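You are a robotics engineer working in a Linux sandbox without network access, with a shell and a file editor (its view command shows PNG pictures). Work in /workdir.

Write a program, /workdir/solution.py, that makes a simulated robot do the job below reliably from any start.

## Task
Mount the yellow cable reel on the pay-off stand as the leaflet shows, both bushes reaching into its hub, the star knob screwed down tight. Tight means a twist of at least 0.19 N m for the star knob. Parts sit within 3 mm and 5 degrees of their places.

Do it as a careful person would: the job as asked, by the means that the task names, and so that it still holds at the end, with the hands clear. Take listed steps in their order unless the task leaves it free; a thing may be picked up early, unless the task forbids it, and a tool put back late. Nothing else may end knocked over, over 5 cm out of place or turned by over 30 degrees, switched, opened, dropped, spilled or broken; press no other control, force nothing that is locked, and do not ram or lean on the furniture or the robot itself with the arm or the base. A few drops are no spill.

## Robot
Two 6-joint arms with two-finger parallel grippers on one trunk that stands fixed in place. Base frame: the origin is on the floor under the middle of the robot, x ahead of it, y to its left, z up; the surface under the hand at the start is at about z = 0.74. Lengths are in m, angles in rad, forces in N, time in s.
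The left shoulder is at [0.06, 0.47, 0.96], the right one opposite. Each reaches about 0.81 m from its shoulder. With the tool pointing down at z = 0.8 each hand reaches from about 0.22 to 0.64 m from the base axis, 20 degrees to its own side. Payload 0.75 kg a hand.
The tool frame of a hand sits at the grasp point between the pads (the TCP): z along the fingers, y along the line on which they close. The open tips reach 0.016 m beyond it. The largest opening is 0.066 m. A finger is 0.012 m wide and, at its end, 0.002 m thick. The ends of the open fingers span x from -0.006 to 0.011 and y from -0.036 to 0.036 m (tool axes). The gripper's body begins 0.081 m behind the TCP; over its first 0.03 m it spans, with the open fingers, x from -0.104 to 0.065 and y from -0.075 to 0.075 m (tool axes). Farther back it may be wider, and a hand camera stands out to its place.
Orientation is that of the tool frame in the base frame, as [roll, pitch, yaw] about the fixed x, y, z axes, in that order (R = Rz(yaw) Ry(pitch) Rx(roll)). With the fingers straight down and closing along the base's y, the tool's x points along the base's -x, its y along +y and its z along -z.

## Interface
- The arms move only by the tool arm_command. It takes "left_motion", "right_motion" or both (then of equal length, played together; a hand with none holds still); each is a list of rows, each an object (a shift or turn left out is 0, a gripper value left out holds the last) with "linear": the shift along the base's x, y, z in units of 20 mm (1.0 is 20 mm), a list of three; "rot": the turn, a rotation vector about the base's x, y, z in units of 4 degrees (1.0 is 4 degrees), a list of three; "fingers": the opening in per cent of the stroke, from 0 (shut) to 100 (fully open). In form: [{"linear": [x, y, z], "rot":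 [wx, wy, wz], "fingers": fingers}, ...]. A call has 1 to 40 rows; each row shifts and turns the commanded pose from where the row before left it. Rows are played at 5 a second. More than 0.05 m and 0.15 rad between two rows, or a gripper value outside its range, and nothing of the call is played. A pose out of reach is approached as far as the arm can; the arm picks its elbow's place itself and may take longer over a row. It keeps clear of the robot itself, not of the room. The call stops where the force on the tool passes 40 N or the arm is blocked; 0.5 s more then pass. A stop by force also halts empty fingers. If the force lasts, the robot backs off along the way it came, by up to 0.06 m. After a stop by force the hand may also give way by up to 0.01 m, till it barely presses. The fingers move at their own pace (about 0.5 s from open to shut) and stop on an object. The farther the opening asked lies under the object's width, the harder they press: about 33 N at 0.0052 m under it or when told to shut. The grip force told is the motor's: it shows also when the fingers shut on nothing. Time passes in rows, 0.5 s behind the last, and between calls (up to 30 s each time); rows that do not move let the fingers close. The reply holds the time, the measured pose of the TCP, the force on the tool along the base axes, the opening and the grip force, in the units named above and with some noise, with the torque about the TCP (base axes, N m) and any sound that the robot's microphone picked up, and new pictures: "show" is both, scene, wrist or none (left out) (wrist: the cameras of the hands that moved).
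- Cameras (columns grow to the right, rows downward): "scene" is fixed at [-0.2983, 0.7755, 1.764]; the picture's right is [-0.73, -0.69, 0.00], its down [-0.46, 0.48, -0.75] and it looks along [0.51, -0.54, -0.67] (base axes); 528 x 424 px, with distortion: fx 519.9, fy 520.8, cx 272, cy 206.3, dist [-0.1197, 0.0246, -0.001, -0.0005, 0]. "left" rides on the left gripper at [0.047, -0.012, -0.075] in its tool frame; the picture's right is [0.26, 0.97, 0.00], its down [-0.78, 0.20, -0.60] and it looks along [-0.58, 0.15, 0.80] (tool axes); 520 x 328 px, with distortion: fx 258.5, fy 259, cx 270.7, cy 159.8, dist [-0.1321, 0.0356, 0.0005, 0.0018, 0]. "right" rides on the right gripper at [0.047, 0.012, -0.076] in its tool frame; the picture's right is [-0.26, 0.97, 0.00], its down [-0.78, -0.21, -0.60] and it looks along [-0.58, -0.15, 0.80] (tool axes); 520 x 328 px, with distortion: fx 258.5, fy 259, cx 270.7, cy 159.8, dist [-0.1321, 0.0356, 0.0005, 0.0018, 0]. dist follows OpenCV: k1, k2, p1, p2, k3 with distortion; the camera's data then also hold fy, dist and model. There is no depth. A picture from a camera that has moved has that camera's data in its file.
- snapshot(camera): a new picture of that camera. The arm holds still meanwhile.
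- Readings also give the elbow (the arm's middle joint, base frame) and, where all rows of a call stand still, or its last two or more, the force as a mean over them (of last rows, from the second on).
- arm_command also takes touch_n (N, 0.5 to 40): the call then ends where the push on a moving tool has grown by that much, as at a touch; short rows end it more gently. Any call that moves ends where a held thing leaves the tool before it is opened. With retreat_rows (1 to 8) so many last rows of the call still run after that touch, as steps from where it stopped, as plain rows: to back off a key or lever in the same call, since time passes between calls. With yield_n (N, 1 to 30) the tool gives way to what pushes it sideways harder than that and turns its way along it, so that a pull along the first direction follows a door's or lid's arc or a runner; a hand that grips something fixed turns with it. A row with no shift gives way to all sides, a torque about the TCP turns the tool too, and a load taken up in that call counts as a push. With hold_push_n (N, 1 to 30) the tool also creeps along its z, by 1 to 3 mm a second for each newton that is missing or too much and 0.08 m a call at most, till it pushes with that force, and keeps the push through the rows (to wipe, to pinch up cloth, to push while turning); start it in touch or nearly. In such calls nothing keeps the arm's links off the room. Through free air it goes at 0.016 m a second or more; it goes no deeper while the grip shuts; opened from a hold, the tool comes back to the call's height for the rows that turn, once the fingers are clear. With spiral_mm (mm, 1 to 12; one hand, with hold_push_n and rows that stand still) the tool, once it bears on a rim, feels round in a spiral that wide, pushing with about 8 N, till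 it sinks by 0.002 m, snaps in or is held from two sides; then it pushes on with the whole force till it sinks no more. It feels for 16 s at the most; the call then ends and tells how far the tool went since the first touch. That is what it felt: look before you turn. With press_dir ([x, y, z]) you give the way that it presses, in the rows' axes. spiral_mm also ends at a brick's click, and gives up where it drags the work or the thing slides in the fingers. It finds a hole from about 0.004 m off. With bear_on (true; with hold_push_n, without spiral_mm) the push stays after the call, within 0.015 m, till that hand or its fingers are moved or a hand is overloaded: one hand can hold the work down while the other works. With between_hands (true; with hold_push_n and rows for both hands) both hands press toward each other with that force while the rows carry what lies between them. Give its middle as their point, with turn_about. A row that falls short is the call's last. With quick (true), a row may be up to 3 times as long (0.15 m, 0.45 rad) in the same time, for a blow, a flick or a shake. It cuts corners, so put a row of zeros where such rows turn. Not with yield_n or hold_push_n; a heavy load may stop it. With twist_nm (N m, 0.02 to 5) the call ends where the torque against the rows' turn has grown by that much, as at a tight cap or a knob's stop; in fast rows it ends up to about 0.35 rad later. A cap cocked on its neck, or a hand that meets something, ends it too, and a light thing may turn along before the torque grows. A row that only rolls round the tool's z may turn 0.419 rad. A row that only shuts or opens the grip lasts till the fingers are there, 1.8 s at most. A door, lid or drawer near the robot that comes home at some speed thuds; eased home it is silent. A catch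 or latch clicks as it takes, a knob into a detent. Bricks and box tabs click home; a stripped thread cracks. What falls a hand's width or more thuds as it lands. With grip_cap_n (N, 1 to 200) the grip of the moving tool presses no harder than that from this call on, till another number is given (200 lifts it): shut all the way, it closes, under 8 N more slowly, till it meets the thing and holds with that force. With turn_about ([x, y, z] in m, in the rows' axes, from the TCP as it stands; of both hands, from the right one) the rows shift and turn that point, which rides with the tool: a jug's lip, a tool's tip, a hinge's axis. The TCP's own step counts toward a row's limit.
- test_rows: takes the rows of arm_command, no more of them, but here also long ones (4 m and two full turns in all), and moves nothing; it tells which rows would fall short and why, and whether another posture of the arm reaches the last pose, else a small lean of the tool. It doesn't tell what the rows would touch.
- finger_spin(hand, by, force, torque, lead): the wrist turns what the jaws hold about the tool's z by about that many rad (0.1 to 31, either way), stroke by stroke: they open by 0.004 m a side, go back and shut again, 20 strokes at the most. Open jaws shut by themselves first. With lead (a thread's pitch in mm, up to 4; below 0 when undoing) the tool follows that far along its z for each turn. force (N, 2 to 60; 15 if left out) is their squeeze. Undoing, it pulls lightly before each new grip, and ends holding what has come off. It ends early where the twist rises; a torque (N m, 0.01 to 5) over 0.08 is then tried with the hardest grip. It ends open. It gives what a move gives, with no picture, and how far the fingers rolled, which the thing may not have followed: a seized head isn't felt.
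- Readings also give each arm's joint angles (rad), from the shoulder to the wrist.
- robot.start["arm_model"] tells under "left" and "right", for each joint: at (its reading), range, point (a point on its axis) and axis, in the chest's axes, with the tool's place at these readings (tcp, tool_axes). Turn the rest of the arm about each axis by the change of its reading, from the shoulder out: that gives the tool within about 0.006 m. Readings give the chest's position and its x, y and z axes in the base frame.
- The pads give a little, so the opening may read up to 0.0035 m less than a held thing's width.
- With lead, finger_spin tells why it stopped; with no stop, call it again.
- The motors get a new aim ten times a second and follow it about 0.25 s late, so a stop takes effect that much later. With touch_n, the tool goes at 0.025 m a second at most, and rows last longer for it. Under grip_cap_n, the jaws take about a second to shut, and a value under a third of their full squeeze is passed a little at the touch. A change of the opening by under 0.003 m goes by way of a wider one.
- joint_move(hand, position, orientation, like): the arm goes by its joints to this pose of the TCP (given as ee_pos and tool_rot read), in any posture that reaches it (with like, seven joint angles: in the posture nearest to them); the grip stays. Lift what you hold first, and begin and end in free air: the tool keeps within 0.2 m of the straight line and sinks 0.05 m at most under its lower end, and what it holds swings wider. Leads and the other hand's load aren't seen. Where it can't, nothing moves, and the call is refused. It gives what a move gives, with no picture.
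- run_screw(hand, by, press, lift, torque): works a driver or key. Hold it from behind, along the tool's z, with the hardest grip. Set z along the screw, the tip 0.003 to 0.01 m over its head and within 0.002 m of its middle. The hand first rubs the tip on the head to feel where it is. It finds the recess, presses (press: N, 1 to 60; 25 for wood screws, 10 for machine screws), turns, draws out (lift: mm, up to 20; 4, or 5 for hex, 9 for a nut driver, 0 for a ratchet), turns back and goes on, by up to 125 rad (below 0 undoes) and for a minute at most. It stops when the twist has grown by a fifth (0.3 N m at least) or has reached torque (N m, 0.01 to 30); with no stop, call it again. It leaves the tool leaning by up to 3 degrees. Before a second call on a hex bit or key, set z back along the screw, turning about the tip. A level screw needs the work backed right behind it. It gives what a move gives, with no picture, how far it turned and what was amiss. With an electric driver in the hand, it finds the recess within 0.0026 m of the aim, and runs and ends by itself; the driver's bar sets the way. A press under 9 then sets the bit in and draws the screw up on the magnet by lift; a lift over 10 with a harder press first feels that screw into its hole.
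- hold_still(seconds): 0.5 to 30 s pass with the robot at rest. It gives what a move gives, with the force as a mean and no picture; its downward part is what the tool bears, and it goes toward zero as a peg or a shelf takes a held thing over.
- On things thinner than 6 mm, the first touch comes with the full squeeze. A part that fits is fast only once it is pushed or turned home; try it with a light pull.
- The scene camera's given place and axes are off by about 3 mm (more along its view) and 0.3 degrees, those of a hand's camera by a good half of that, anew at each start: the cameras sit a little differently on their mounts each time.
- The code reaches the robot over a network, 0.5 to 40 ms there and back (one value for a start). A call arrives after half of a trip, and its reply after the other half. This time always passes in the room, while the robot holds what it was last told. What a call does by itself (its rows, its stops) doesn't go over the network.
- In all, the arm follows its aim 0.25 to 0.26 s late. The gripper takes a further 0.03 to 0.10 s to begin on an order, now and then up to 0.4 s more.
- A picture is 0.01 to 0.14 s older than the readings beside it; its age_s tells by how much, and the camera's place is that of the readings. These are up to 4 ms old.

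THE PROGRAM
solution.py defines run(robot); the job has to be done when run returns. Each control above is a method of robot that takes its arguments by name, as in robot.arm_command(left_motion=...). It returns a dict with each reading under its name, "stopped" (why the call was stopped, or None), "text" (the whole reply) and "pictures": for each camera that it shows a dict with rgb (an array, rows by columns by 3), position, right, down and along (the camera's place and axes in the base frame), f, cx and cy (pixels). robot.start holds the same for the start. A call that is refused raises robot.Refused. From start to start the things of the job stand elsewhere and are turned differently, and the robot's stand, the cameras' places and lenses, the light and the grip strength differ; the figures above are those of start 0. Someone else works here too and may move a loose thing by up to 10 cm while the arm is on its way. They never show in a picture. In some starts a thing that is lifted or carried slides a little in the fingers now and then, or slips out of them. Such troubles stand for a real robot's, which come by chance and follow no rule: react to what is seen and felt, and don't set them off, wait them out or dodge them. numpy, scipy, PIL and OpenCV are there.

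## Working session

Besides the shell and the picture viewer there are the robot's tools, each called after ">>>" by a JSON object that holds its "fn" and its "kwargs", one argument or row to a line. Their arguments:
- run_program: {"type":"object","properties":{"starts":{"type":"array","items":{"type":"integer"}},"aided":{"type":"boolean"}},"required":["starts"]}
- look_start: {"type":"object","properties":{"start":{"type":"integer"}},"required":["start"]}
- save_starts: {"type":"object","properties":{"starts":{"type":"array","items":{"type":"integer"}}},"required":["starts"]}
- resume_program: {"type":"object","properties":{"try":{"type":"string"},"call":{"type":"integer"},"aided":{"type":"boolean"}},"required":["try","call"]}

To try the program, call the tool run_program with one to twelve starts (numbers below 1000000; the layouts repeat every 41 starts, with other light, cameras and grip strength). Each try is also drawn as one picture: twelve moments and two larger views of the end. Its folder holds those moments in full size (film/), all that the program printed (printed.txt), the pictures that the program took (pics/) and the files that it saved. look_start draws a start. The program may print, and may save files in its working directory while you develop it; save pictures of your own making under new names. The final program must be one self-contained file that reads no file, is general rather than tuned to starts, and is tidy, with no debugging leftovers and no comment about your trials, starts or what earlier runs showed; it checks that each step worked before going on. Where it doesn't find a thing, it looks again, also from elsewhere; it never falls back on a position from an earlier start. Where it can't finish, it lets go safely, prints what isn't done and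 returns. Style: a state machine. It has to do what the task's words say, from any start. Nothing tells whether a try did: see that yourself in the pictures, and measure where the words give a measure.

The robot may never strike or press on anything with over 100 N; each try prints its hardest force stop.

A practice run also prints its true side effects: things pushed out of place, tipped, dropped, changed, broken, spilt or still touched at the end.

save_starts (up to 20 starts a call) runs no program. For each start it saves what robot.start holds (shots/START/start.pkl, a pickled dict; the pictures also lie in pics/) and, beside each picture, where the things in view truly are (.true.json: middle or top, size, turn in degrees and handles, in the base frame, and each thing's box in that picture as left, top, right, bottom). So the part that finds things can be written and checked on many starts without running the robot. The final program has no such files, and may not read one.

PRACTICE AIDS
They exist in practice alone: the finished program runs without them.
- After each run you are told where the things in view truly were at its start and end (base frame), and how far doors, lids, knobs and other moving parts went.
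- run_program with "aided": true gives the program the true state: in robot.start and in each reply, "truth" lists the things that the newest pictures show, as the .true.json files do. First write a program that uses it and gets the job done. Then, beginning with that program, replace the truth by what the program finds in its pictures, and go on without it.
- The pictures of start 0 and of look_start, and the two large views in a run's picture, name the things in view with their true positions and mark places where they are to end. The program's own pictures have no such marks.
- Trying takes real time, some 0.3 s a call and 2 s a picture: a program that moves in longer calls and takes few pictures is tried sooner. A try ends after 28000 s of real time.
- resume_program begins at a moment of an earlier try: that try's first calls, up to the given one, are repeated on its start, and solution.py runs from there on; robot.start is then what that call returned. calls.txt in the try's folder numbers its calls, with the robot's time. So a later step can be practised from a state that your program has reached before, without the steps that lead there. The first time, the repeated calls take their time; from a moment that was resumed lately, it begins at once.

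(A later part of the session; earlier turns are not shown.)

```bash
cd /workdir; ls; ls src runs; wc -l src/*.py *.py; cat build.sh
```

```text
build.sh
cal1.pkl
cal1.py
cal2.py
cal3.py
d1.py
d2.py
d3.py
d4.py
dev.py
dims.py
exp.py
exp_reel.py
exp_stack.py
fin1.py
fin2.py
fr1.py
fr2.py
fr3.py
fr4.py
geo.py
lay.pkl
lay.py
lib0.py
mont.py
pics
runs
shots
solution.py
src
start0
t2.py
t3.py
t4.py
t5.py
t6.py
t7.py
t8.py
t9.py
t_core.py
tl.py
view
runs:
002_start1
003_start0
004_start0
005_start0
006_start0
007_start0
007_start7
008_start0
009_start16
010_start16
011_start10
012_start16
013_start16
014_start16
015_start16
016_start16
017_start16
018_start16
019_start16
020_start16
021_start16
022_start16

src:
10_base.py
20_view.py
30_shapes.py
40_find.py
50_arm.py
60_plan.py
    85 src/10_base.py
   182 src/20_view.py
   178 src/30_shapes.py
    92 src/40_find.py
   221 src/50_arm.py
   119 src/60_plan.py
    89 cal1.py
    40 cal2.py
    27 cal3.py
     7 d1.py
    16 d2.py
    10 d3.py
    13 d4.py
    82 dev.py
    21 dims.py
   105 exp.py
    92 exp_reel.py
    68 exp_stack.py
    15 fin1.py
    38 fin2.py
    32 fr1.py
    15 fr2.py
    18 fr3.py
    28 fr4.py
    14 geo.py
    18 lay.py
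    36 lib0.py
    14 mont.py
  1064 solution.py
     6 t2.py
     6 t3.py
     9 t4.py
    10 t5.py
    14 t6.py
    11 t7.py
    10 t8.py
     7 t9.py
    18 t_core.py
    17 tl.py
  2847 total
cat src/[1-6]*.py dev.py exp.py > solution.py
```

```bash
cd /workdir; cat src/10_base.py src/20_view.py src/30_shapes.py
```

```text
import cv2
import numpy as np
from scipy.ndimage import gaussian_filter1d

MM = 1e-3
DEG = np.pi / 180
UP = np.array([0.0, 0.0, 1.0])
TABLE_Z = 0.74


# ---------------------------------------------------------------- poses

def rotation(vector):
    return cv2.Rodrigues(np.asarray(vector, float))[0]


def rotation_vector(matrix):
    skew = 0.5 * (matrix - matrix.T)[[2, 0, 1], [1, 2, 0]]
    sine, cosine = np.linalg.norm(skew), 0.5 * (np.trace(matrix) - 1)
    if cosine < -0.99:
        return cv2.Rodrigues(np.ascontiguousarray(matrix))[0].ravel()
    return skew * np.arctan2(sine, cosine) / max(sine, 1e-12)


def make_pose(position=(0, 0, 0), axes=np.eye(3)):
    """A 4 x 4 pose; the axes (columns) are made exactly orthonormal."""
    u, _, v = np.linalg.svd(axes)
    pose = np.eye(4)
    pose[:3, :3], pose[:3, 3] = u @ v, position
    return pose


def upright(position, yaw=0.0):
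    return make_pose(position, rotation(UP * yaw))


def inverse(pose):
    return np.linalg.inv(pose)


def apply(pose, points):
    return np.asarray(points) @ pose[:3, :3].T + pose[:3, 3]


def nudged(pose, step):
    """The pose turned by step[:3] about its own origin and shifted by step[3:]."""
    out = pose.copy()
    out[:3, :3] = rotation(step[:3]) @ pose[:3, :3]
    out[:3, 3] += step[3:]
    return out


def raised(pose, height):
    return nudged(pose, np.r_[0, 0, 0, 0, 0, height])


def step_between(start, goal):
    """The step with nudged(start, step) == goal."""
    return np.r_[rotation_vector(goal[:3, :3] @ start[:3, :3].T), goal[:3, 3] - start[:3, 3]]


def yaw_of(pose):
    return np.arctan2(pose[1, 0], pose[0, 0])


def tilt_of(pose):
    return np.arccos(np.clip(pose[2, 2], -1, 1))


def wrapped(angle, period=2 * np.pi):
    return (angle + period / 2) % period - period / 2


def heading(angle):
    return np.stack([np.cos(angle), np.sin(angle), 0 * angle], -1)


def level_distance(a, b):
    return np.linalg.norm((np.asarray(a)[..., :2] - np.asarray(b)[..., :2]), axis=-1)


def tool_axes(yaw, lean=0.0):
    """Fingers down, then leaning so that they point toward the heading yaw."""
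    return rotation(UP * yaw) @ rotation([0, -lean, 0]) @ np.diag([-1.0, 1.0, -1.0])


# ---------------------------------------------------------------- pictures

def camera_pose(picture):
    axes = np.array([picture["right"], picture["down"], picture["along"]], float).T
    return make_pose(picture["position"], axes)


class View:
    """A picture with the pose of its camera and, on a hand, of the fingers in it."""

    def __init__(self, picture, pose, tool=None, opening=0.0):
        self.rgb = np.asarray(picture["rgb"], np.float32)
        self.focal = np.array([picture["f"], picture.get("fy", picture["f"])])
        self.centre = np.array([picture["cx"], picture["cy"]])
        self.dist = np.array(picture.get("dist", np.zeros(5)), float)
        self.size = np.array(self.rgb.shape[1::-1])
        self.pose, self.tool, self.opening = pose, tool, opening
        self.slope_maps = {}

    @property
    def eye(self):
        return self.pose[:3, 3]

    def project(self, points):
        """Pixels of base-frame points; those behind or far beside the lens land outside."""
        local = (points - self.eye) @ self.pose[:3, :3]
        depth = np.maximum(local[..., 2], 1e-4)
        x, y = np.clip(local[..., 0] / depth, -2, 2), np.clip(local[..., 1] / depth, -2, 2)
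        k1, k2, p1, p2, k3 = self.dist
        r = x * x + y * y
        gain = 1 + r * (k1 + r * (k2 + r * k3))
        bent = np.stack([x * gain + 2 * p1 * x * y + p2 * (r + 2 * x * x),
                         y * gain + 2 * p2 * x * y + p1 * (r + 2 * y * y)], -1)
        return bent * self.focal + self.centre

    def shows(self, points, margin=2 * MM):
        """Which points lie inside the picture and are not behind the hand's own fingers."""
        pixels = self.project(points)
        seen = np.all((pixels > 3) & (pixels < self.size - 4), -1)
        if self.tool is not None:
            to_tool = inverse(self.tool)
            seen &= ~behind_fingers(apply(to_tool, self.eye), apply(to_tool, points),
                                    self.opening, margin)
        return seen

    def colours(self, pixels):
        """Interpolated colours at a 2-D array of pixels."""
        return cv2.remap(self.rgb, pixels.astype(np.float32), None, cv2.INTER_LINEAR,
                         borderMode=cv2.BORDER_REPLICATE)

    def normals(self, points, tangents):
        """Pixels of outline points, and unit vectors along and across the outline there."""
        pixels = self.project(points)
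        along = self.project(points + tangents * 0.1 * MM) - pixels
        along /= np.maximum(np.linalg.norm(along, axis=-1, keepdims=True), 1e-9)
        return pixels, along, along[..., ::-1] * [-1, 1]

    def strengths(self, pixels, across, signal, blur):
        """How sharply the colour changes across an outline, at a 2-D array of pixels."""
        if blur not in self.slope_maps:
            smooth = cv2.GaussianBlur(self.rgb, (0, 0), blur)
            level = (smooth.mean(2, keepdims=True) + 30) / blur
            self.slope_maps[blur] = [np.gradient(smooth, axis=axis) / level for axis in (1, 0)]
        pixels = pixels.astype(np.float32)
        slope = sum(cv2.remap(slopes, pixels, None, cv2.INTER_LINEAR) * across[:, [k]].astype(np.float32)
                    for k, slopes in enumerate(self.slope_maps[blur]))
        return np.where(signal.any(1), -np.einsum("npc,pc->np", slope, signal),
                        np.sqrt(np.einsum("npc,npc->np", slope, slope) / 3))

    def edges(self, points, tangents, span, signal):
        """Search across the outline, span pixels each way: edge pixels, normals, strengths.

        signal holds for each point the weights of the colour mix that falls toward the
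        outside of the outline; with all three zero any change of colour counts.
        """
        pixels, along, across = self.normals(points, tangents)
        offsets = np.arange(-span - 2, span + 2.01, 0.5)
        line = pixels[:, None] + offsets[:, None] * across[:, None]
        profile = sum(self.colours(line + k * along[:, None]) for k in (-1, 0, 1)) / 3
        slope = gaussian_filter1d(profile, 1.4, axis=1, order=1) * 2
        strength = np.where(signal.any(1)[:, None], -(slope * signal[:, None]).sum(2),
                            np.linalg.norm(slope, axis=2) / np.sqrt(3))
        peaks = (strength >= np.roll(strength, 1, 1)) & (strength > np.roll(strength, -1, 1))
        merit = np.maximum(strength, 0) ** 0.7 * peaks * (1 - 0.6 * (offsets / (span + 1)) ** 2)
        best = merit[:, 3:-3].argmax(1) + 3
        row = np.arange(len(best))
        a, b, c = (strength[row, best + k] for k in (-1, 0, 1))
        found = offsets[best] + 0.5 * np.clip((a - c) / (2 * (a - 2 * b + c) - 1e-9), -1, 1)
        contrast = b * peaks[row, best] / (profile[row, best].mean(1) + 30)
        return pixels + found[:, None] * across, across, contrast


# A finger as a convex wedge: rows (normal, offset) in the tool frame, y from its inner face.
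FINGER_WEDGE = np.array([[0, -1, 0, 0.0], [0, 0, 1, 16 * MM], [-0.965, 0, 0.262, 5.3 * MM],
                         [0.950, 0, 0.313, 13.5 * MM], [0, 0.925, 0.38, 8.7 * MM]])


def behind_fingers(eye, points, opening, margin):
    """Whether the lines of sight from eye to the points (tool frame) pass through a finger."""
    hidden = np.zeros(points.shape[:-1], bool)
    for side in (1, -1):
        start = eye * [1, side, 1] - [0, opening / 2, 0]
        sight = (points - eye) * [1, side, 1]
        room = FINGER_WEDGE[:, 3] + margin - FINGER_WEDGE[:, :3] @ start
        rate = sight @ FINGER_WEDGE[:, :3].T
        limit = room / np.where(np.abs(rate) < 1e-9, 1e-9, rate)
        enter = np.where(rate < 0, limit, 0).max(-1)
        leave = np.where(rate >= 0, limit, 1).min(-1)
        hidden |= np.maximum(enter, 0) < np.minimum(leave, 1)
    return hidden


class Fit:
    """Where an outline lies in a picture, how sure that is, and how much of it has edges."""

    def __init__(self, pose, information=np.zeros((6, 6)), support=0.0, count=0):
        self.pose, self.information, self.support, self.count = pose, information, support, count

    @property
    def position(self):
        return self.pose[:3, 3]


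def align(view, shape, guess, spread, spans=(6, 4, 2.5, 1.5, 1.5), hidden=None):
    """Pull a shape's outline onto the picture's edges.

    spread is how far the six parts of the pose may be expected to lie from the guess;
    hidden(points) tells outline points that other things cover.
    """
    prior = np.diag(1 / np.asarray(spread, float) ** 2)
    pose = guess
    for span in spans:
        local, tangents, signal = shape.outline(apply(inverse(pose), view.eye))
        seen = view.shows(apply(pose, local), shape.margin)
        if hidden is not None:
            seen &= ~hidden(apply(pose, local))
        if seen.sum() < 8:
            return Fit(guess)
        local = local[seen]
        found, across, contrast = view.edges(apply(pose, local), tangents[seen] @ pose[:3, :3].T,
                                             span, signal[seen])
        trust = np.clip(contrast / shape.contrast - 0.5, 0, 1)

        def misses(place):
            return ((view.project(apply(place, local)) - found) * across).sum(1)

        miss = misses(pose)
        slopes = np.array([misses(nudged(pose, e * 1e-6)) - miss for e in np.eye(6)]).T / 1e-6
        step, offset = np.zeros(6), step_between(guess, pose)
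        for scale in np.array([1.0, 0.6, 0.4, 0.3, 0.3]) * span:
            weight = trust / (1 + ((miss + slopes @ step) / scale) ** 2) ** 2 / max(span / 3, 0.7) ** 2
            information = slopes.T @ (slopes * weight[:, None])
            step = -np.linalg.solve(information + prior, slopes.T @ (weight * miss) + prior @ offset)
        pose = nudged(pose, step)
    hits = trust * (np.abs(misses(pose)) < 1.0)
    return Fit(pose, information, hits.mean(), hits.sum())



def search(view, shape, guess, reach, hidden=None):
    """The pose, shifted in its own level plane by up to reach, whose outline meets most edges."""
    pixel = np.linalg.norm(guess[:3, 3] - view.eye) / view.focal[0]
    step = max(pixel, reach / 14)
    blur = round(max(0.8, 0.6 * step / pixel), 1)
    offsets = np.arange(-reach, reach + step / 2, step)
    shifts = np.stack(np.meshgrid(offsets, offsets, [0.0]), -1).reshape(-1, 3) @ guess[:3, :3].T
    best = (-np.inf, guess)
    for yaw in np.arange(0, shape.symmetry + 1e-9, 10 * DEG)[:6]:
        pose = guess @ upright([0, 0, 0], yaw)
        local, tangents, signal = shape.outline(apply(inverse(pose), view.eye))
        points = apply(pose, local)
        seen = view.shows(points) if hidden is None else view.shows(points) & ~hidden(points)
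        if seen.sum() < 8:
            continue
        across = view.normals(points[seen], tangents[seen] @ pose[:3, :3].T)[2]
        pixels = view.project(points[seen] + shifts[:, None])
        strength = np.maximum(view.strengths(pixels, across, signal[seen], blur), 0)
        score = (strength / (strength + shape.contrast)).mean(1)
        if score.max() > best[0]:
            best = (score.max(), nudged(pose, np.r_[0, 0, 0, shifts[score.argmax()]]))
    return best[1]

# ---------------------------------------------------------------- shapes

def ring(radius, height, count):
    """Points and tangents of a level circle, counter-clockwise from above."""
    angle = np.arange(count) * 2 * np.pi / count
    return heading(angle) * radius + UP * height, heading(angle + np.pi / 2)


def segment(start, end, count):
    start, end = np.array(start, float), np.array(end, float)
    share = (np.arange(count)[:, None] + 1) / (count + 1)
    return start + share * (end - start), np.tile((end - start) / np.linalg.norm(end - start), (count, 1))


def joined(pieces):
    """One outline from pieces (points, tangents, signal)."""
    return (np.vstack([p[0] for p in pieces]), np.vstack([p[1] for p in pieces]),
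            np.vstack([np.tile(p[2], (len(p[0]), 1)) for p in pieces]))


def outside(*excesses):
    """Distance from a convex solid, given how far a point lies beyond its square sets of faces."""
    excess = np.array(excesses)
    return np.linalg.norm(np.maximum(excess, 0), axis=0) + np.minimum(excess.max(0), 0)


ANY = np.zeros(3)
BRIGHT = np.ones(3) / 3
GREEN = np.array([-1.0, 1.0, 0.0])
RED = np.array([1.0, -1.0, 0.0])
COLD = np.array([-1.0, 0.0, 1.0])


class Stand:
    """The pay-off stand; its origin lies on the table under the spindle."""
    half, plate, collar, top = 99.4 * MM, 10 * MM, 20 * MM, 151 * MM
    margin, contrast = 2 * MM, 0.03

    def __init__(self, bare=True):
        self.bare = bare

    def outline(self, eye):
        pieces = []
        for k in range(4):
            out, side = heading(k * np.pi / 2), heading((k + 1) * np.pi / 2)
            middle = out * self.half + UP * (0 if eye @ out > self.half + 3 * MM else self.plate)
            pieces.append((*segment(middle - side * 0.096, middle + side * 0.096, 36), GREEN))
            points, tangents = ring(2.85 * MM, self.plate + 0.5 * MM, 8)
            pieces.append((points + (out + side) * 85.8 * MM, tangents, BRIGHT))
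        if self.bare:
            points, tangents = ring(29.8 * MM, self.collar, 40)
            pieces.append((points, tangents, ANY))
        return joined(pieces)


class Leaflet:
    """The leaflet on its easel; its origin is the middle of its front edge, x points behind it."""
    half, depth, height, lean = 210 * MM, 193 * MM, 265 * MM, 30 * DEG
    margin, contrast, symmetry = 2 * MM, 0.02, 0.0

    def outline(self, eye):
        side, top = np.array([0, self.half, 0]), np.array([np.tan(self.lean), 0, 1]) * self.height
        return joined([(*segment(side, -side, 30), COLD), (*segment(-side, top - side, 15), BRIGHT),
                       (*segment(top + side, side, 15), BRIGHT)])

    @classmethod
    def distance(cls, points):
        x, y, z = np.moveaxis(points, -1, 0)
        front = np.maximum(z * np.sin(cls.lean) - x * np.cos(cls.lean), z - cls.height)
        return outside(np.maximum(front, x - cls.depth), np.abs(y) - cls.half)


class Fingers:
    """The outer contour of both fingertips, in the tool frame."""
    margin, contrast = 0.0, 0.08
    lines = np.array([[(-21.0, 5.25, -40), (-1.06, -0.17, 15.95)],
                      [(-1.06, -0.17, 15.95), (8.44, -0.17, 15.95)],
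                      [(8.44, 2.78, 15.95), (15.92, 17.39, -20)]]) * MM

    def __init__(self, opening):
        self.opening = opening

    def outline(self, eye):
        pieces = []
        for side in (1, -1):
            for line, count in zip((self.lines + [0, self.opening / 2, 0]) * [1, side, 1], (14, 5, 14)):
                pieces.append((*segment(*line[::-side], count), -BRIGHT))
        return joined(pieces)


class Body:
    """A round part, made of tubes (inner radius, outer radius, bottom, top), all in mm.

    edges (radius, height, signal) are circles that show wherever they are in sight; rims are
    circles that show only against the background. The origin is the middle of the underside.
    """
    margin, contrast = 1.5 * MM, 0.025
    symmetry = 0.0

    def __init__(self, tubes, edges, rims=()):
        self.tubes = np.array(tubes) * MM
        self.radius, self.height = self.tubes[:, 1].max(), self.tubes[:, 3].max()
        pieces = [(*self.circle(r * MM, z * MM), signal) for r, z, signal in [*edges, *rims]]
        self.curves = joined(pieces)
        self.is_rim = np.arange(len(self.curves[0])) >= sum(len(p[0]) for p in pieces[:len(edges)])

    def circle(self, radius, height):
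        return ring(radius, height, int(24 + radius / MM))

    def distance_from_axis(self, points):
        return np.linalg.norm(points[..., :2], axis=-1)

    def contains(self, points, grow=0.0):
        r, z = self.distance_from_axis(points), points[..., 2]
        inside = np.zeros(r.shape, bool)
        for inner, outer, bottom, top in self.tubes:
            inside |= (r > inner - grow) & (r < outer + grow) & (z > bottom - grow) & (z < top + grow)
        return inside

    def crossings(self, eye, points, grow):
        """Whether each line of sight meets the body before, and beyond, its point."""
        sight = eye - points
        length = np.linalg.norm(sight, axis=-1, keepdims=True)
        sight = sight / length
        nearest = ((UP * self.height / 2 - points) * sight).sum(-1, keepdims=True)
        way = nearest + np.linspace(-1, 1, 60) * (np.hypot(self.radius, self.height / 2) + abs(grow))
        inside = self.contains(points[..., None, :] + way[..., None] * sight[..., None, :], grow)
        return (inside & (way > 0) & (way < length)).any(-1), (inside & (way <= 0)).any(-1)

    def outline(self, eye):
        points, tangents, signal = self.curves
        before, beyond = self.crossings(eye, points, -0.3 * MM)
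        seen = ~before & ~(beyond & self.is_rim)
        return points[seen], tangents[seen], signal[seen]


class StarBody(Body):
    """A body whose widest tube has six lobes, one of them along x."""
    symmetry = np.pi / 3
    core, lobe = 17 * MM, 1.64 * MM

    def dent(self, points):
        angle = np.arctan2(points[..., 1], points[..., 0])
        return self.lobe * (1 - np.cos(6 * angle)) * (np.linalg.norm(points[..., :2], axis=-1) > self.core)

    def circle(self, radius, height):
        points = ring(radius, height, 72 if radius > self.core else 30)[0]
        points[:, :2] *= 1 - self.dent(points)[:, None] / radius
        tangents = np.roll(points, -1, 0) - np.roll(points, 1, 0)
        return points, tangents / np.linalg.norm(tangents, axis=1)[:, None]

    def distance_from_axis(self, points):
        return super().distance_from_axis(points) + self.dent(points)


class CoilBody(Body):
    """A spring: bare steel shows by its cold colour, along its sides too."""
    contrast = 0.012

    def outline(self, eye):
        side = heading(np.arctan2(eye[1], eye[0]) + np.pi / 2) * self.radius
        low, high = UP * 2 * MM, UP * (self.height - 2 * MM)
        flanks = [(*segment(side + low, side + high, 5), COLD), (*segment(high - side, low - side, 5), COLD)]
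        pieces = [super().outline(eye)] + [joined(flanks)] * int(np.linalg.norm(eye[:2]) > 0.4 * eye[2])
        return tuple(np.vstack(column) for column in zip(*pieces))


DISC = Body([(8.7, 28, 0, 9)], [(28, 9, ANY), (8.7, 9, ANY)], [(28, 0, ANY)])
NECK_UP_BUSH = Body([(8.5, 26, 0, 9.8), (8.5, 14.1, 0, 21.5), (8.5, 13.1, 0, 24)],
                    [(26, 9.8, ANY), (8.5, 24, ANY), (13.1, 24, ANY), (14.1, 9.8, ANY)], [(26, 0, ANY)])
NECK_DOWN_BUSH = Body([(8.5, 26, 14.4, 24), (8.5, 14.1, 0, 24)],
                      [(26, 24, ANY), (8.5, 24, ANY)], [(26, 14.4, ANY)])
REEL = Body([(46, 82, 62, 66), (46, 70, 0, 66), (46, 82, 0, 4), (15.1, 46, 31.7, 34.3), (15.1, 18.8, 0, 66)],
            [(82, 66, ANY), (46, 66, ANY), (18.8, 66, ANY), (15.1, 66, ANY)], [(82, 0, ANY)])
SPRING = CoilBody([(10.3, 13.6, 3, 19), (10.3, 10.4, 0, 22)], [(13.6, 19, COLD)], [(13.6, 3, COLD)])
KNOB = StarBody([(5.35, 24.4, 10.2, 22.6), (5.35, 15, 0, 24)], [(5.35, 24, -BRIGHT)],
                [(24.4, 22.6, RED), (24.4, 10.2, RED)])
```

```bash
cd /workdir; cat src/40_find.py src/50_arm.py
```

```text
# ---------------------------------------------------------------- finding things

CELL = 2 * MM
MAP_X, MAP_Y = np.arange(0.10, 0.85, CELL), np.arange(-0.70, 0.70, CELL)


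def top_view(view, height):
    """The picture laid onto a level plane: colours, and where it shows that plane."""
    x, y = np.meshgrid(MAP_X, MAP_Y, indexing="ij")
    points = np.stack([x, y, np.full_like(x, height)], -1)
    return view.colours(view.project(points)), view.shows(points)


def spot_stand(view):
    """The rough pose of the green square plate in a picture, or None."""
    colours, seen = top_view(view, TABLE_Z + Stand.plate)
    red, green, blue = np.moveaxis(cv2.blur(colours, (3, 3)), 2, 0)
    is_green = (green - red > 0.12 * green + 4) & (green > 1.02 * blue)
    evidence = np.where(is_green, 1.0, np.where(green < 70, -0.2, -1.0)) * seen
    evidence = evidence[::2, ::2].astype(np.float32)
    grid = np.stack(np.meshgrid(*[np.arange(-45, 46) * 2 * CELL] * 2, indexing="ij"), -1)
    best = (0.0, None)
    for yaw in np.arange(-45, 45, 5) * DEG:
        reach = np.abs(grid @ rotation(UP * yaw)[:2, :2]).max(-1)
        inside, rim = reach < Stand.half, (reach > Stand.half) & (reach < Stand.half + 0.03)
        fill = cv2.filter2D(evidence, -1, (inside / inside.sum()).astype(np.float32))
        spill = cv2.filter2D(evidence, -1, (rim / rim.sum()).astype(np.float32))
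        score = np.minimum(fill, -1.5 * spill) + 0.3 * (fill - spill)
        score[:, np.abs(MAP_Y[::2]) > 0.4] = 0
        i, j = np.unravel_index(score.argmax(), score.shape)
        if score[i, j] > best[0]:
            best = (score[i, j], upright([MAP_X[2 * i], MAP_Y[2 * j], TABLE_Z], yaw))
    return best[1] if best[0] > 0.55 else None


def fit_stand(view, guess, bare=True, rough=False, hidden=None):
    """The stand's pose as it appears in this picture, or None."""
    spread = [6 * DEG] * 3 + [0.03] * 3 if rough else [1.5 * DEG] * 3 + [6 * MM] * 3
    spans = (20, 14, 9, 6, 4, 2.5, 1.5, 1.5) if rough else (8, 5, 3, 2, 1.5)
    fit = align(view, Stand(bare), guess, spread, spans, hidden)
    return fit if fit.support > 0.55 and fit.count > 50 else None


class Calibration:
    """The stand's pose and both arms' errors, fitted to all sightings of the stand."""
    floor = np.diag(np.r_[[0.15 * DEG] * 3, [0.3 * MM] * 3] ** 2)

    def __init__(self, arms):
        self.arms, self.stand, self.sightings = arms, None, []

    def count(self, arm):
        return sum(sighting[0] is arm for sighting in self.sightings)

    def add(self, arm, view, fit):
        """Take in a sighting and fit anew; the view gets its corrected pose."""
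        if self.stand is None:
            self.stand = upright([*fit.position[:2], TABLE_Z], yaw_of(fit.pose))
        turn = yaw_of(self.stand) - yaw_of(fit.pose)
        seen = fit.pose @ upright([0, 0, 0], turn - wrapped(turn, np.pi / 2))
        spread = np.linalg.inv(fit.information + np.eye(6) * 10) + self.floor
        weight = np.linalg.cholesky(np.linalg.inv(spread)).T
        self.sightings.append((arm, view.joints, view.pose, seen, weight))
        self.refit()
        view.pose, view.tool = arm.camera_at(view.joints, arm.errors), arm.tool_at(view.joints, arm.errors)

    def refit(self):
        """Gauss-Newton steps over the stand's place and turn and the errors of both arms."""
        size = len(ERROR_SPREAD)

        def miss(sighting, x):
            arm, joints, assumed, seen, weight = sighting
            stand = nudged(self.stand, np.r_[0, 0, x[2], x[:2], 0])
            camera = arm.camera_at(joints, arm.errors + x[3:])
            return weight @ step_between(seen, assumed @ inverse(camera) @ stand)

        prior = np.r_[1, 1, 1, np.tile(1 / ERROR_SPREAD ** 2, len(self.arms))]
        for _ in range(3):
            normal = np.diag(prior)
            pull = -prior * np.concatenate([np.zeros(3)] + [arm.errors for arm in self.arms])
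            for sighting in self.sightings:
                now = miss(sighting, np.zeros(3 + size))
                slopes = np.array([miss(sighting, e * 1e-6) - now for e in np.eye(3 + size)]).T / 1e-6
                own = np.r_[0:3, 3 + size * self.arms.index(sighting[0]) + np.arange(size)]
                trust = 1 / np.sqrt(1 + now @ now / 30)
                normal[np.ix_(own, own)] += trust * slopes.T @ slopes
                pull[own] -= trust * slopes.T @ now
            step = np.linalg.solve(normal, pull)
            self.stand = nudged(self.stand, np.r_[0, 0, step[2], step[:2], 0])
            for arm, change in zip(self.arms, step[3:].reshape(-1, size)):
                arm.errors = arm.errors + change


# ---------------------------------------------------------------- arms

class Trouble(Exception):
    """A step did not come out as planned."""


class Chain:
    """The six joints of an arm, from the model that the robot gives."""

    def __init__(self, model, chest):
        self.used = [i for i, axis in enumerate(model["axis"]) if np.linalg.norm(axis) > 0.5]
        axes = np.array(model["axis"])[self.used] @ chest[:3, :3].T
        self.axes = axes / np.linalg.norm(axes, axis=1)[:, None]
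        self.points = apply(chest, np.array(model["point"])[self.used])
        self.at = np.array(model["at"])[self.used]
        self.home = chest @ make_pose(model["tcp"], np.array(model["tool_axes"]).T)
        self.low, self.high = np.array(model["range"])[self.used].T
        self.shoulder = self.points[1]

    def forward(self, joints):
        """The tool's pose and the Jacobian (turn, then shift) at these joint angles."""
        turn, shift = np.eye(3), np.zeros(3)
        axes, points = np.empty((6, 3)), np.empty((6, 3))
        for i, change in enumerate(joints - self.at):
            axes[i], points[i] = turn @ self.axes[i], turn @ self.points[i] + shift
            turn = turn @ rotation(self.axes[i] * change)
            shift = points[i] - turn @ self.points[i]
        pose = np.eye(4)
        pose[:3, :3], pose[:3, 3] = turn @ self.home[:3, :3], turn @ self.home[:3, 3] + shift
        return pose, np.vstack([axes.T, np.cross(axes, pose[:3, 3] - points).T])

    def solve(self, goal, joints):
        """Joint angles near the given ones that reach the goal, or None."""
        for _ in range(30):
            pose, jacobian = self.forward(joints)
            miss = step_between(pose, goal)
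            if np.abs(miss).max() < 1e-6:
                return joints
            step = np.linalg.solve(jacobian.T @ jacobian + 1e-7 * np.eye(6), jacobian.T @ miss)
            joints = joints + step * min(1.0, 0.4 / np.abs(step).max())
            joints[2] = max(joints[2], ELBOW_STRAIGHT + 0.01)
        return None


ELBOW_STRAIGHT = 0.197
# Friction holds each joint back from its command by about this much.
DEAD_BAND = np.array([0.10, 0.75, 0.40, 0.12, 0.15, 0.14]) * DEG
# How far off the readings may be: joints, camera turn and shift, foot of the arm.
ERROR_SPREAD = np.r_[np.array([2, 1, 1, 3, 3, 2]) * DEG, [0.3 * DEG] * 3, [0.7 * MM] * 3, [3 * MM] * 3]
FULL_OPENING = 66 * MM
ROW_SHIFT, ROW_TURN = 0.049, 0.148


def rows_for(step):
    """The fewest equal rows that make this turn and shift."""
    count = int(max(np.linalg.norm(step[:3]) / ROW_TURN, np.linalg.norm(step[3:]) / ROW_SHIFT)) + 1
    return [{"linear": (step[3:] / count / 0.02).tolist(), "rot": (step[:3] / count / (4 * DEG)).tolist()}] * count


def finger_row(opening):
    return {"fingers": 100 * min(opening / FULL_OPENING, 1.0)}


class Arm:
    """One arm. All poses are true ones: the readings corrected by the estimated errors."""

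    def __init__(self, robot, side):
        self.robot, self.side = robot, side
        start = robot.start
        chest = make_pose(start["chest position"], np.array(start["chest axes"]).T)
        self.chain = Chain(start["arm_model"][side], chest)
        self.errors = np.zeros(len(ERROR_SPREAD))
        self.take(start)
        self.aim = self.joints
        self.told_mount = inverse(self.chain.forward(self.joints)[0]) @ camera_pose(start["pictures"][side])
        self.mount_information = np.eye(3) / (2 * MM) ** 2
        self.mount_shift = np.zeros(3)

    def take(self, reply):
        """Store a reply's readings; the joints are refined from the finer tool pose."""
        roll, pitch, yaw = reply[self.side + "_tool_rot"]
        axes = rotation(UP * yaw) @ rotation([0, pitch, 0]) @ rotation([roll, 0, 0])
        told = np.array(reply[self.side + "_joint angles"])[self.chain.used]
        self.joints = self.refined(told, make_pose(reply[self.side + "_ee_pos"], axes))
        self.opening = reply[self.side + "_gripper_width"]
        self.force = np.array(reply[self.side + "_ft_force"])
        self.torque = np.array(reply[self.side + "_torque"])
        self.stopped = reply["stopped"]

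    def refined(self, joints, told_pose):
        pose, jacobian = self.chain.forward(joints)
        weight = np.array([0.3, 0.3, 0.3, 1, 1, 1])
        a, b = jacobian * weight[:, None], step_between(pose, told_pose) * weight
        return joints + np.linalg.solve(a.T @ a + 1e-4 * np.eye(6), a.T @ b)

    def tool_at(self, joints, errors):
        return nudged(self.chain.forward(joints + errors[:6])[0], np.r_[0, 0, 0, errors[12:]])

    def camera_at(self, joints, errors):
        mount = nudged(self.told_mount, errors[6:12] + np.r_[0, 0, 0, self.mount_shift])
        return self.tool_at(joints, errors) @ mount

    @property
    def pose(self):
        return self.tool_at(self.joints, self.errors)

    def joints_for(self, goal, near):
        """The joint readings at which the tool is truly at the goal, or None."""
        joints = self.chain.solve(nudged(goal, np.r_[0, 0, 0, -self.errors[12:]]), near + self.errors[:6])
        return None if joints is None else joints - self.errors[:6]

    def bearing(self, point):
        offset = np.asarray(point)[:2] - self.chain.shoulder[:2]
        return np.arctan2(offset[1], offset[0])

    def reaches(self, goal, bend=20 * DEG):
        """Whether the goal is reached with a bent elbow and the wrist clear of its limits."""
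        wrist = apply(goal, [0, 0, -0.2])
        if not 0.2 < np.linalg.norm(wrist - self.chain.shoulder) < 0.61:
            return False
        waist = self.bearing(wrist) * self.chain.axes[0, 2]
        roll = wrapped(yaw_of(goal) + np.pi - self.bearing(wrist))
        joints = self.joints_for(goal, np.array([waist, 0.4, 1.4, 0, 1.2, -roll * self.chain.axes[0, 2]]))
        return (joints is not None and joints[2] > ELBOW_STRAIGHT + bend and joints[4] > 0.3
                and abs(joints[3]) < 1.4 and np.all(joints > self.chain.low + 0.1)
                and np.all(joints < self.chain.high - 0.1))

    def command(self, rows, **options):
        self.take(self.robot.arm_command(**{self.side + "_motion": rows}, **options))
        if self.stopped or "hold_push_n" in options:
            self.aim = self.joints

    def follow(self, path, rest=0, fingers=None, free=True, **options):
        """Play tool poses, one a row, leading each joint by its dead band.

        What the arm misses in free air is made up for in its next move; what it misses
        against something (free is False) is not.
        """
        start, joints, aim = self.joints, self.joints, self.aim
        lag, sense = np.clip(aim - joints, -DEAD_BAND, DEAD_BAND), np.zeros(6)
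        rows = [] if fingers is None else [finger_row(fingers)]
        for goal in path:
            ahead = self.joints_for(goal, joints)
            if ahead is None:
                raise Trouble(f"the {self.side} hand cannot reach a pose on its way")
            sense = np.where(np.abs(ahead - joints) > 0.03 * DEG, np.sign(ahead - joints), sense)
            joints, before = ahead, self.chain.forward(aim)[0]
            aim = ahead + np.where(sense == 0, lag, sense * DEAD_BAND)
            rows += rows_for(step_between(before, self.chain.forward(aim)[0]))
        rows += [{}] * rest
        for first in range(0, len(rows), 40):
            self.command(rows[first:first + 40], **options)
            if self.stopped:
                return
        self.aim = aim
        if free:
            moved = self.joints - start
            lag = np.where(sense == 0, np.sign(moved), sense) * DEAD_BAND
            held_back = np.clip(aim - self.joints, -DEAD_BAND, DEAD_BAND)
            self.aim = self.joints + np.where(np.abs(moved) > 0.1 * DEG, lag, held_back)

    def move(self, goal, speed=0.2, rest=0, fingers=None, **options):
        """Go straight to the goal at about this speed (m/s)."""
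        start = self.pose
        step = step_between(start, goal)
        count = int(max(np.linalg.norm(step[3:]) / (speed / 5), np.linalg.norm(step[:3]) / 0.125)) + 1
        self.follow([nudged(start, step * (k + 1) / count) for k in range(count)], rest, fingers, **options)

    def settle(self, goal, within=0.8 * MM, slack=2 * MM, held=np.eye(4), tries=6):
        """Correct until the tool, or the pose held in it, is this near its goal sideways.

        The shoulder and the elbow stick most, so they are left alone where the rest will do.
        """
        allowed = np.r_[[1.2 * DEG] * 3, within, within, slack]
        for _ in range(tries + 1):
            now = self.pose
            miss = step_between(now @ held, goal @ held) / allowed
            near = max(np.linalg.norm(miss[:3]), np.linalg.norm(miss[3:5]), abs(miss[5])) < 1
            if near or _ == tries:
                return near
            jacobian = self.chain.forward(self.joints + self.errors[:6])[1]
            jacobian[3:] += np.cross(jacobian[:3].T, now[:3, :3] @ held[:3, 3]).T
            jacobian = jacobian / allowed[:, None]
            for free in ([0, 3, 4, 5], [0, 2, 3, 4, 5], [0, 1, 2, 3, 4, 5]):
                weight = np.array([1, 1, 1, 3, 3, 1])
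                change = np.zeros(6)
                change[free] = np.linalg.lstsq(jacobian[:, free] * weight[:, None], miss * weight, rcond=None)[0]
                if np.abs(miss - jacobian @ change).max() < 0.6:
                    break
            self.follow([self.tool_at(self.joints + 0.8 * change, self.errors)], rest=1)
            if self.stopped:
                return False

    def grip(self, opening, **options):
        self.command([finger_row(opening)], **options)

    def look(self):
        """A picture from this hand at rest."""
        reply = self.robot.arm_command(**{self.side + "_motion": [{}]}, show="wrist")
        self.take(reply)
        picture = reply["pictures"].get(self.side) or self.robot.snapshot(camera=self.side)["pictures"][self.side]
        return self.view_of(picture)

    def view_of(self, picture):
        if self.opening > FULL_OPENING - 2 * MM:
            self.measure_mount(picture)
        view = View(picture, self.camera_at(self.joints, self.errors), self.pose, self.opening)
        view.joints = self.joints
        return view

    def measure_mount(self, picture):
        """Find how the camera sits on its mount from the open fingers in its picture."""
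        view = View(picture, nudged(self.told_mount, np.r_[0, 0, 0, self.mount_shift]))
        known = np.trace(self.mount_information) > 1e8
        spans = (2.5, 1.5) if known else (16, 10, 6, 3, 1.5)
        fit = align(view, Fingers(self.opening), np.eye(4), [1e-6] * 3 + [3 * MM] * 3, spans)
        if fit.support > 0.6:
            self.mount_information += fit.information[3:, 3:]
            self.mount_shift -= np.linalg.solve(self.mount_information, fit.information[3:, 3:] @ fit.position)
```

```bash
cd /workdir; cat src/60_plan.py dev.py
```

```text
# ---------------------------------------------------------------- the parts and the room round them

class Part:
    """A part, how it is gripped and where it belongs; lengths are given in mm.

    depth: how far behind their tips the fingers meet it; low: their lowest corner above its
    underside; width: what they grip; opening: how wide they come; seat: its mounted underside.
    """

    def __init__(self, name, body, depth, low, width, opening, seat):
        self.name, self.body = name, body
        self.depth, self.low, self.width, self.opening, self.seat = (
            np.array([depth, low, width, opening, seat]) * MM)
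        self.pose, self.mounted = None, False

    def grasp(self, place, yaw, lean):
        """The tool's pose that grips the part when its underside is at this place."""
        axes = tool_axes(yaw, lean)
        position = place - axes @ [3.7 * MM, 0, FINGER_TIP - self.depth]
        position[2] = place[2] + self.low - (axes @ [8.4 * MM, 0, FINGER_TIP])[2]
        return make_pose(position, axes)


def make_parts():
    """The parts in the leaflet's order."""
    return [Part("cork disc", DISC, 4, 1.5, 56, 66, 20),
            Part("lower bush", NECK_UP_BUSH, 6, 11.5, 28, 46, 29),
            Part("reel", REEL, 10, 46, 37.6, 52, 39),
            Part("upper bush", NECK_DOWN_BUSH, 6, 12, 52, 66, 91),
            Part("spring", SPRING, 8, 6, 27, 46, 115),
            Part("star knob", KNOB, 8, 9, 42, 62, 137)]


FINGER_TIP = 16 * MM
# The gripper's rail, motor and two camera housings: lowest and highest corners in the tool frame.
HAND_BOXES = np.array([[(-35, -75, -111), (35, 75, -81)], [(-35, -35, -200), (40, 35, -111)],
                       [(-108, -26, -145), (-35, 26, -98)], [(30, -32, -100), (66, 32, -62)]]) * MM


def box_surface(low, high, spacing=12 * MM):
    ticks = [np.linspace(a, b, int((b - a) / spacing) + 2) for a, b in zip(low, high)]
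    grid = np.stack(np.meshgrid(*ticks), -1).reshape(-1, 3)
    return grid[np.any(np.isclose(grid, low) | np.isclose(grid, high), 1)]


HAND_BODY = np.vstack([box_surface(*box) for box in HAND_BOXES])


def finger_points(opening):
    """Points on both fingers in the tool frame."""
    points = []
    for back in np.array([0, 4, 8, 14, 22, 32, 44, 56, 70, 82, 94]) * MM:
        taper = min(back, 62 * MM)
        for x in np.linspace(-1 * MM - 0.36 * taper, 8.5 * MM + 0.43 * taper, 3):
            for y in (opening / 2, opening / 2 + 2.8 * MM + 0.43 * back):
                points += [(x, y, FINGER_TIP - back), (x, -y, FINGER_TIP - back)]
    return np.array(points)


class Room:
    """What stands on the table, as far as it is known."""

    def __init__(self, calibration, parts):
        self.calibration, self.parts, self.leaflet = calibration, parts, None

    @property
    def stand(self):
        return self.calibration.stand

    def distance(self, points, spare=()):
        """How far points are from everything on the table but the spared things."""
        x, y, z = np.moveaxis(apply(inverse(self.stand), points), -1, 0)
        gaps = [outside(np.abs(x) - Stand.half, np.abs(y) - Stand.half, z - Stand.plate),
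                outside(np.hypot(x, y) - 30 * MM, z - Stand.collar),
                outside(np.hypot(x, y) - 8 * MM, z - Stand.top)]
        for part in self.parts:
            if part.pose is not None and part not in spare:
                top = part.pose[2, 3] + part.body.height
                gaps.append(outside(level_distance(points, part.pose[:3, 3]) - part.body.radius,
                                    points[..., 2] - top))
        if self.leaflet is not None:
            gaps.append(Leaflet.distance(apply(inverse(self.leaflet), points)))
        return np.min(gaps, 0)

    def clearance(self, tool, opening, spare=()):
        """The hand's gap to its surroundings; its body is given more room than its fingers."""
        body, fingers = apply(tool, HAND_BODY), apply(tool, finger_points(opening))
        return min(self.distance(body, spare).min() - 4 * MM, body[:, 2].min() - TABLE_Z - 4 * MM,
                   self.distance(fingers, spare).min())


CARRY = Stand.top + 18 * MM
LEANS = np.arange(0, 46, 5) * DEG


def best_grip(room, arm, part, place, lean):
    """The best tool pose at this lean for gripping the part at a place, and its cost; or None."""
    bearing = arm.bearing(place[:3, 3])
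    yaws = bearing + np.arange(-120, 121, 10) * DEG
    if part.body.symmetry:
        yaws = bearing + wrapped(yaw_of(place) - bearing, part.body.symmetry) + np.arange(-2, 3) * part.body.symmetry
    options = []
    for yaw in yaws:
        tool = part.grasp(place[:3, 3], yaw, lean)
        gap = room.clearance(tool, part.opening, [part])
        if gap > 1.5 * MM:
            options.append((30 * MM / min(gap, 15 * MM) + abs(yaw - bearing) / (40 * DEG), tool))
    for cost, tool in sorted(options, key=lambda option: option[0]):
        if arm.reaches(tool) and arm.reaches(raised(tool, TABLE_Z + CARRY - place[2, 3])):
            return cost, tool
    return None


def reaches_spindle(room, arm, part, lean):
    foot = room.stand[:3, 3]
    return all(arm.reaches(part.grasp(foot + UP * height, arm.bearing(foot), lean))
               for height in (CARRY, max(part.seat, 50 * MM)))

import pickle
np.set_printoptions(linewidth=200,suppress=True)
LOG=[]; CALLS=[]
def keep(v,tag,**kw):
    LOG.append(dict(tag=tag,rgb=v.rgb.astype(np.uint8),focal=v.focal,centre=v.centre,dist=v.dist,pose=v.pose,tool=v.tool,opening=v.opening,**kw)); return v
def viewpoint(arm,target,dist,yaw=0,lean=0,aim=(-0.45,0,0.89)):
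    Q=tool_axes(arm.bearing(target)+yaw*DEG,lean*DEG)
    return make_pose(np.array(target)-Q@np.array(aim)*dist-Q@np.array([0.047,0,-0.075]),Q)
def park(arm):
    p=[0.30,0.47 if arm.side=='left' else -0.47,1.0]; arm.move(make_pose(p,tool_axes(0)))
def calibrate(robot,S=(0.44,0.0,0.76)):
    arms={h:Arm(robot,h) for h in('left','right')}; cal=Calibration(list(arms.values()))
    for a in arms.values(): a.view_of(robot.start['pictures'][a.side])
    park(arms['right'])
    for a in arms.values():
        for d,y,l in ((.36,0,10),(.3,-35,0),(.3,35,0),(.3,0,-20),(.27,0,25),(.24,0,0)):
            c=S if cal.stand is None else cal.stand[:3,3]+[0,0,.02]
            for dl in range(0,45,5):
                T=viewpoint(a,c,d,y,l+dl); T[2,3]=max(T[2,3],.93)
                if a.reaches(T): break
            else: print('skip',a.side,d,y,l,T[:3,3]); continue
            a.move(T); v=a.look(); first=cal.count(a)<1
            g=spot_stand(v) if first else cal.stand
            f=None if g is None else fit_stand(v,g,rough=cal.count(a)<2)
            if f is None: print('fail',g); keep(v,'fail'); continue
            e=step_between(g,f.pose); cal.add(a,v,f); keep(v,'stand',joints=v.joints,side=a.side)
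            print(a.side[0],l+dl,round(f.support,2),round(f.count),np.degrees(e[:3]).round(2),(e[3:]*1e3).round(1),np.degrees(a.errors[:6]).round(1),cal.stand[:2,3].round(4))
        park(a)
    return arms['left'],arms['right'],cal
def truth(robot):
    T={}
    for t in robot.start['truth']:
        n=t['name'].split()[-1]
        if n=='bush': n='lower' if t['tilt']<90 else 'upper'
        T[n]=np.array(t['centre'])
    return T
def err(a,T): 
    e=step_between(T,a.pose); return 'rot %s pos %s'%(np.degrees(e[:3]).round(2),(e[3:]*1e3).round(1))
def dump(**kw): pickle.dump(dict(log=LOG,calls=CALLS,**kw),open('log.pkl','wb'))

BODY=dict(disc=DISC,lower=NECK_UP_BUSH,upper=NECK_DOWN_BUSH,reel=REEL,spring=SPRING,knob=KNOB)
GRIP=dict(disc=(4,1.5,66),lower=(6,11.5,50),upper=(6,11,66),reel=(10,46,52),spring=(8,6,50),knob=(8,8,66))
SEAT=dict(disc=20,lower=29,reel=39,upper=91,spring=115,knob=137)
def grasp_pose(n,p,yaw,lean):
    l,low,_=GRIP[n]; Q=tool_axes(yaw,lean); t=np.array(p[:3,3])-Q@np.array([3.7,0,16-l])*MM
    t[2]=p[2,3]+low*MM-(Q@np.array([8.44,0,16])*MM)[2]
    return make_pose(t,Q)
def see(v,n,g,reach=.02):
    b=BODY[n]; p=search(v,b,g,reach); p=search(v,b,p,.003)
    return align(v,b,p,[.3*DEG]*2+[.1 if b.symmetry else 1e-4]+[.003,.003,.0015],(2,1.5,1.5))
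def inhand(a,n,H,tag):
    v=a.look(); b=BODY[n]; g=a.pose@H
    f=align(v,b,g,[4*DEG]*2+[.1 if b.symmetry else 1e-4]+[.003]*3,(8,5,3,2,1.5,1.5)); keep(v,tag,n=n,part=f.pose,guess=g,joints=v.joints,side=a.side)
    e=step_between(H,inverse(a.pose)@f.pose)
    print('  inhand',tag,round(f.support,2),round(f.count),np.degrees(e[:3]).round(1),(e[3:]*1e3).round(1),'open',a.opening,'F',a.force)
    return (inverse(a.pose)@f.pose if n!='spring' else H),v
def tr(robot,n=None):
    r=robot.snapshot(camera='scene')
    for t in r.get('truth',[]):
        if n is None or n in t['name']: print('    truth',t['name'],t['centre'],t['tilt'],t['yaw'])

class Spy:
    def __init__(s,r): s.r=r; s.start=r.start; s.Refused=r.Refused; s.n=0; s.f=open('replies.txt','w')
    def __getattr__(s,k):
        def call(**kw):
            x=getattr(s.r,k)(**kw); s.n+=1
            CALLS.append((k,kw,{a:b for a,b in x.items() if a not in('pictures','text','truth')}))
            opts={a:(len(b) if 'motion' in a else b) for a,b in kw.items()}
            s.f.write(f'--- {s.n} {k} {opts}\n'+'\n'.join(l for l in x.get('text','').split('\n') if not l.startswith(('chest','truth')))[:1800]+'\n'); s.f.flush()
            if x.get('stopped'): print('   [stop %d] %s'%(s.n,x['stopped']))
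            extra={a:b for a,b in x.items() if not a.startswith(('left','right','chest','stop')) and a not in('t','stopped','text','pictures','truth','taken')}
            if extra: print('   [%d]'%s.n,extra)
            return x
        return call
def restore(robot,run,s):
    class Rb: start=pickle.load(open(f'/workdir/shots/{s}/start.pkl','rb'))
    D=pickle.load(open(f'/workdir/runs/{run}/log.pkl','rb')); A=[]
    for h,e in zip(('left','right'),D['errors']):
        a=Arm(Rb,h); a.view_of(Rb.start['pictures'][h]); a.robot=robot; a.errors=e; a.take(robot.hold_still(seconds=.5)); a.aim=a.joints; A.append(a)
    cal=Calibration(A); cal.stand=D['stand']
    return A[0],A[1],cal,D
```

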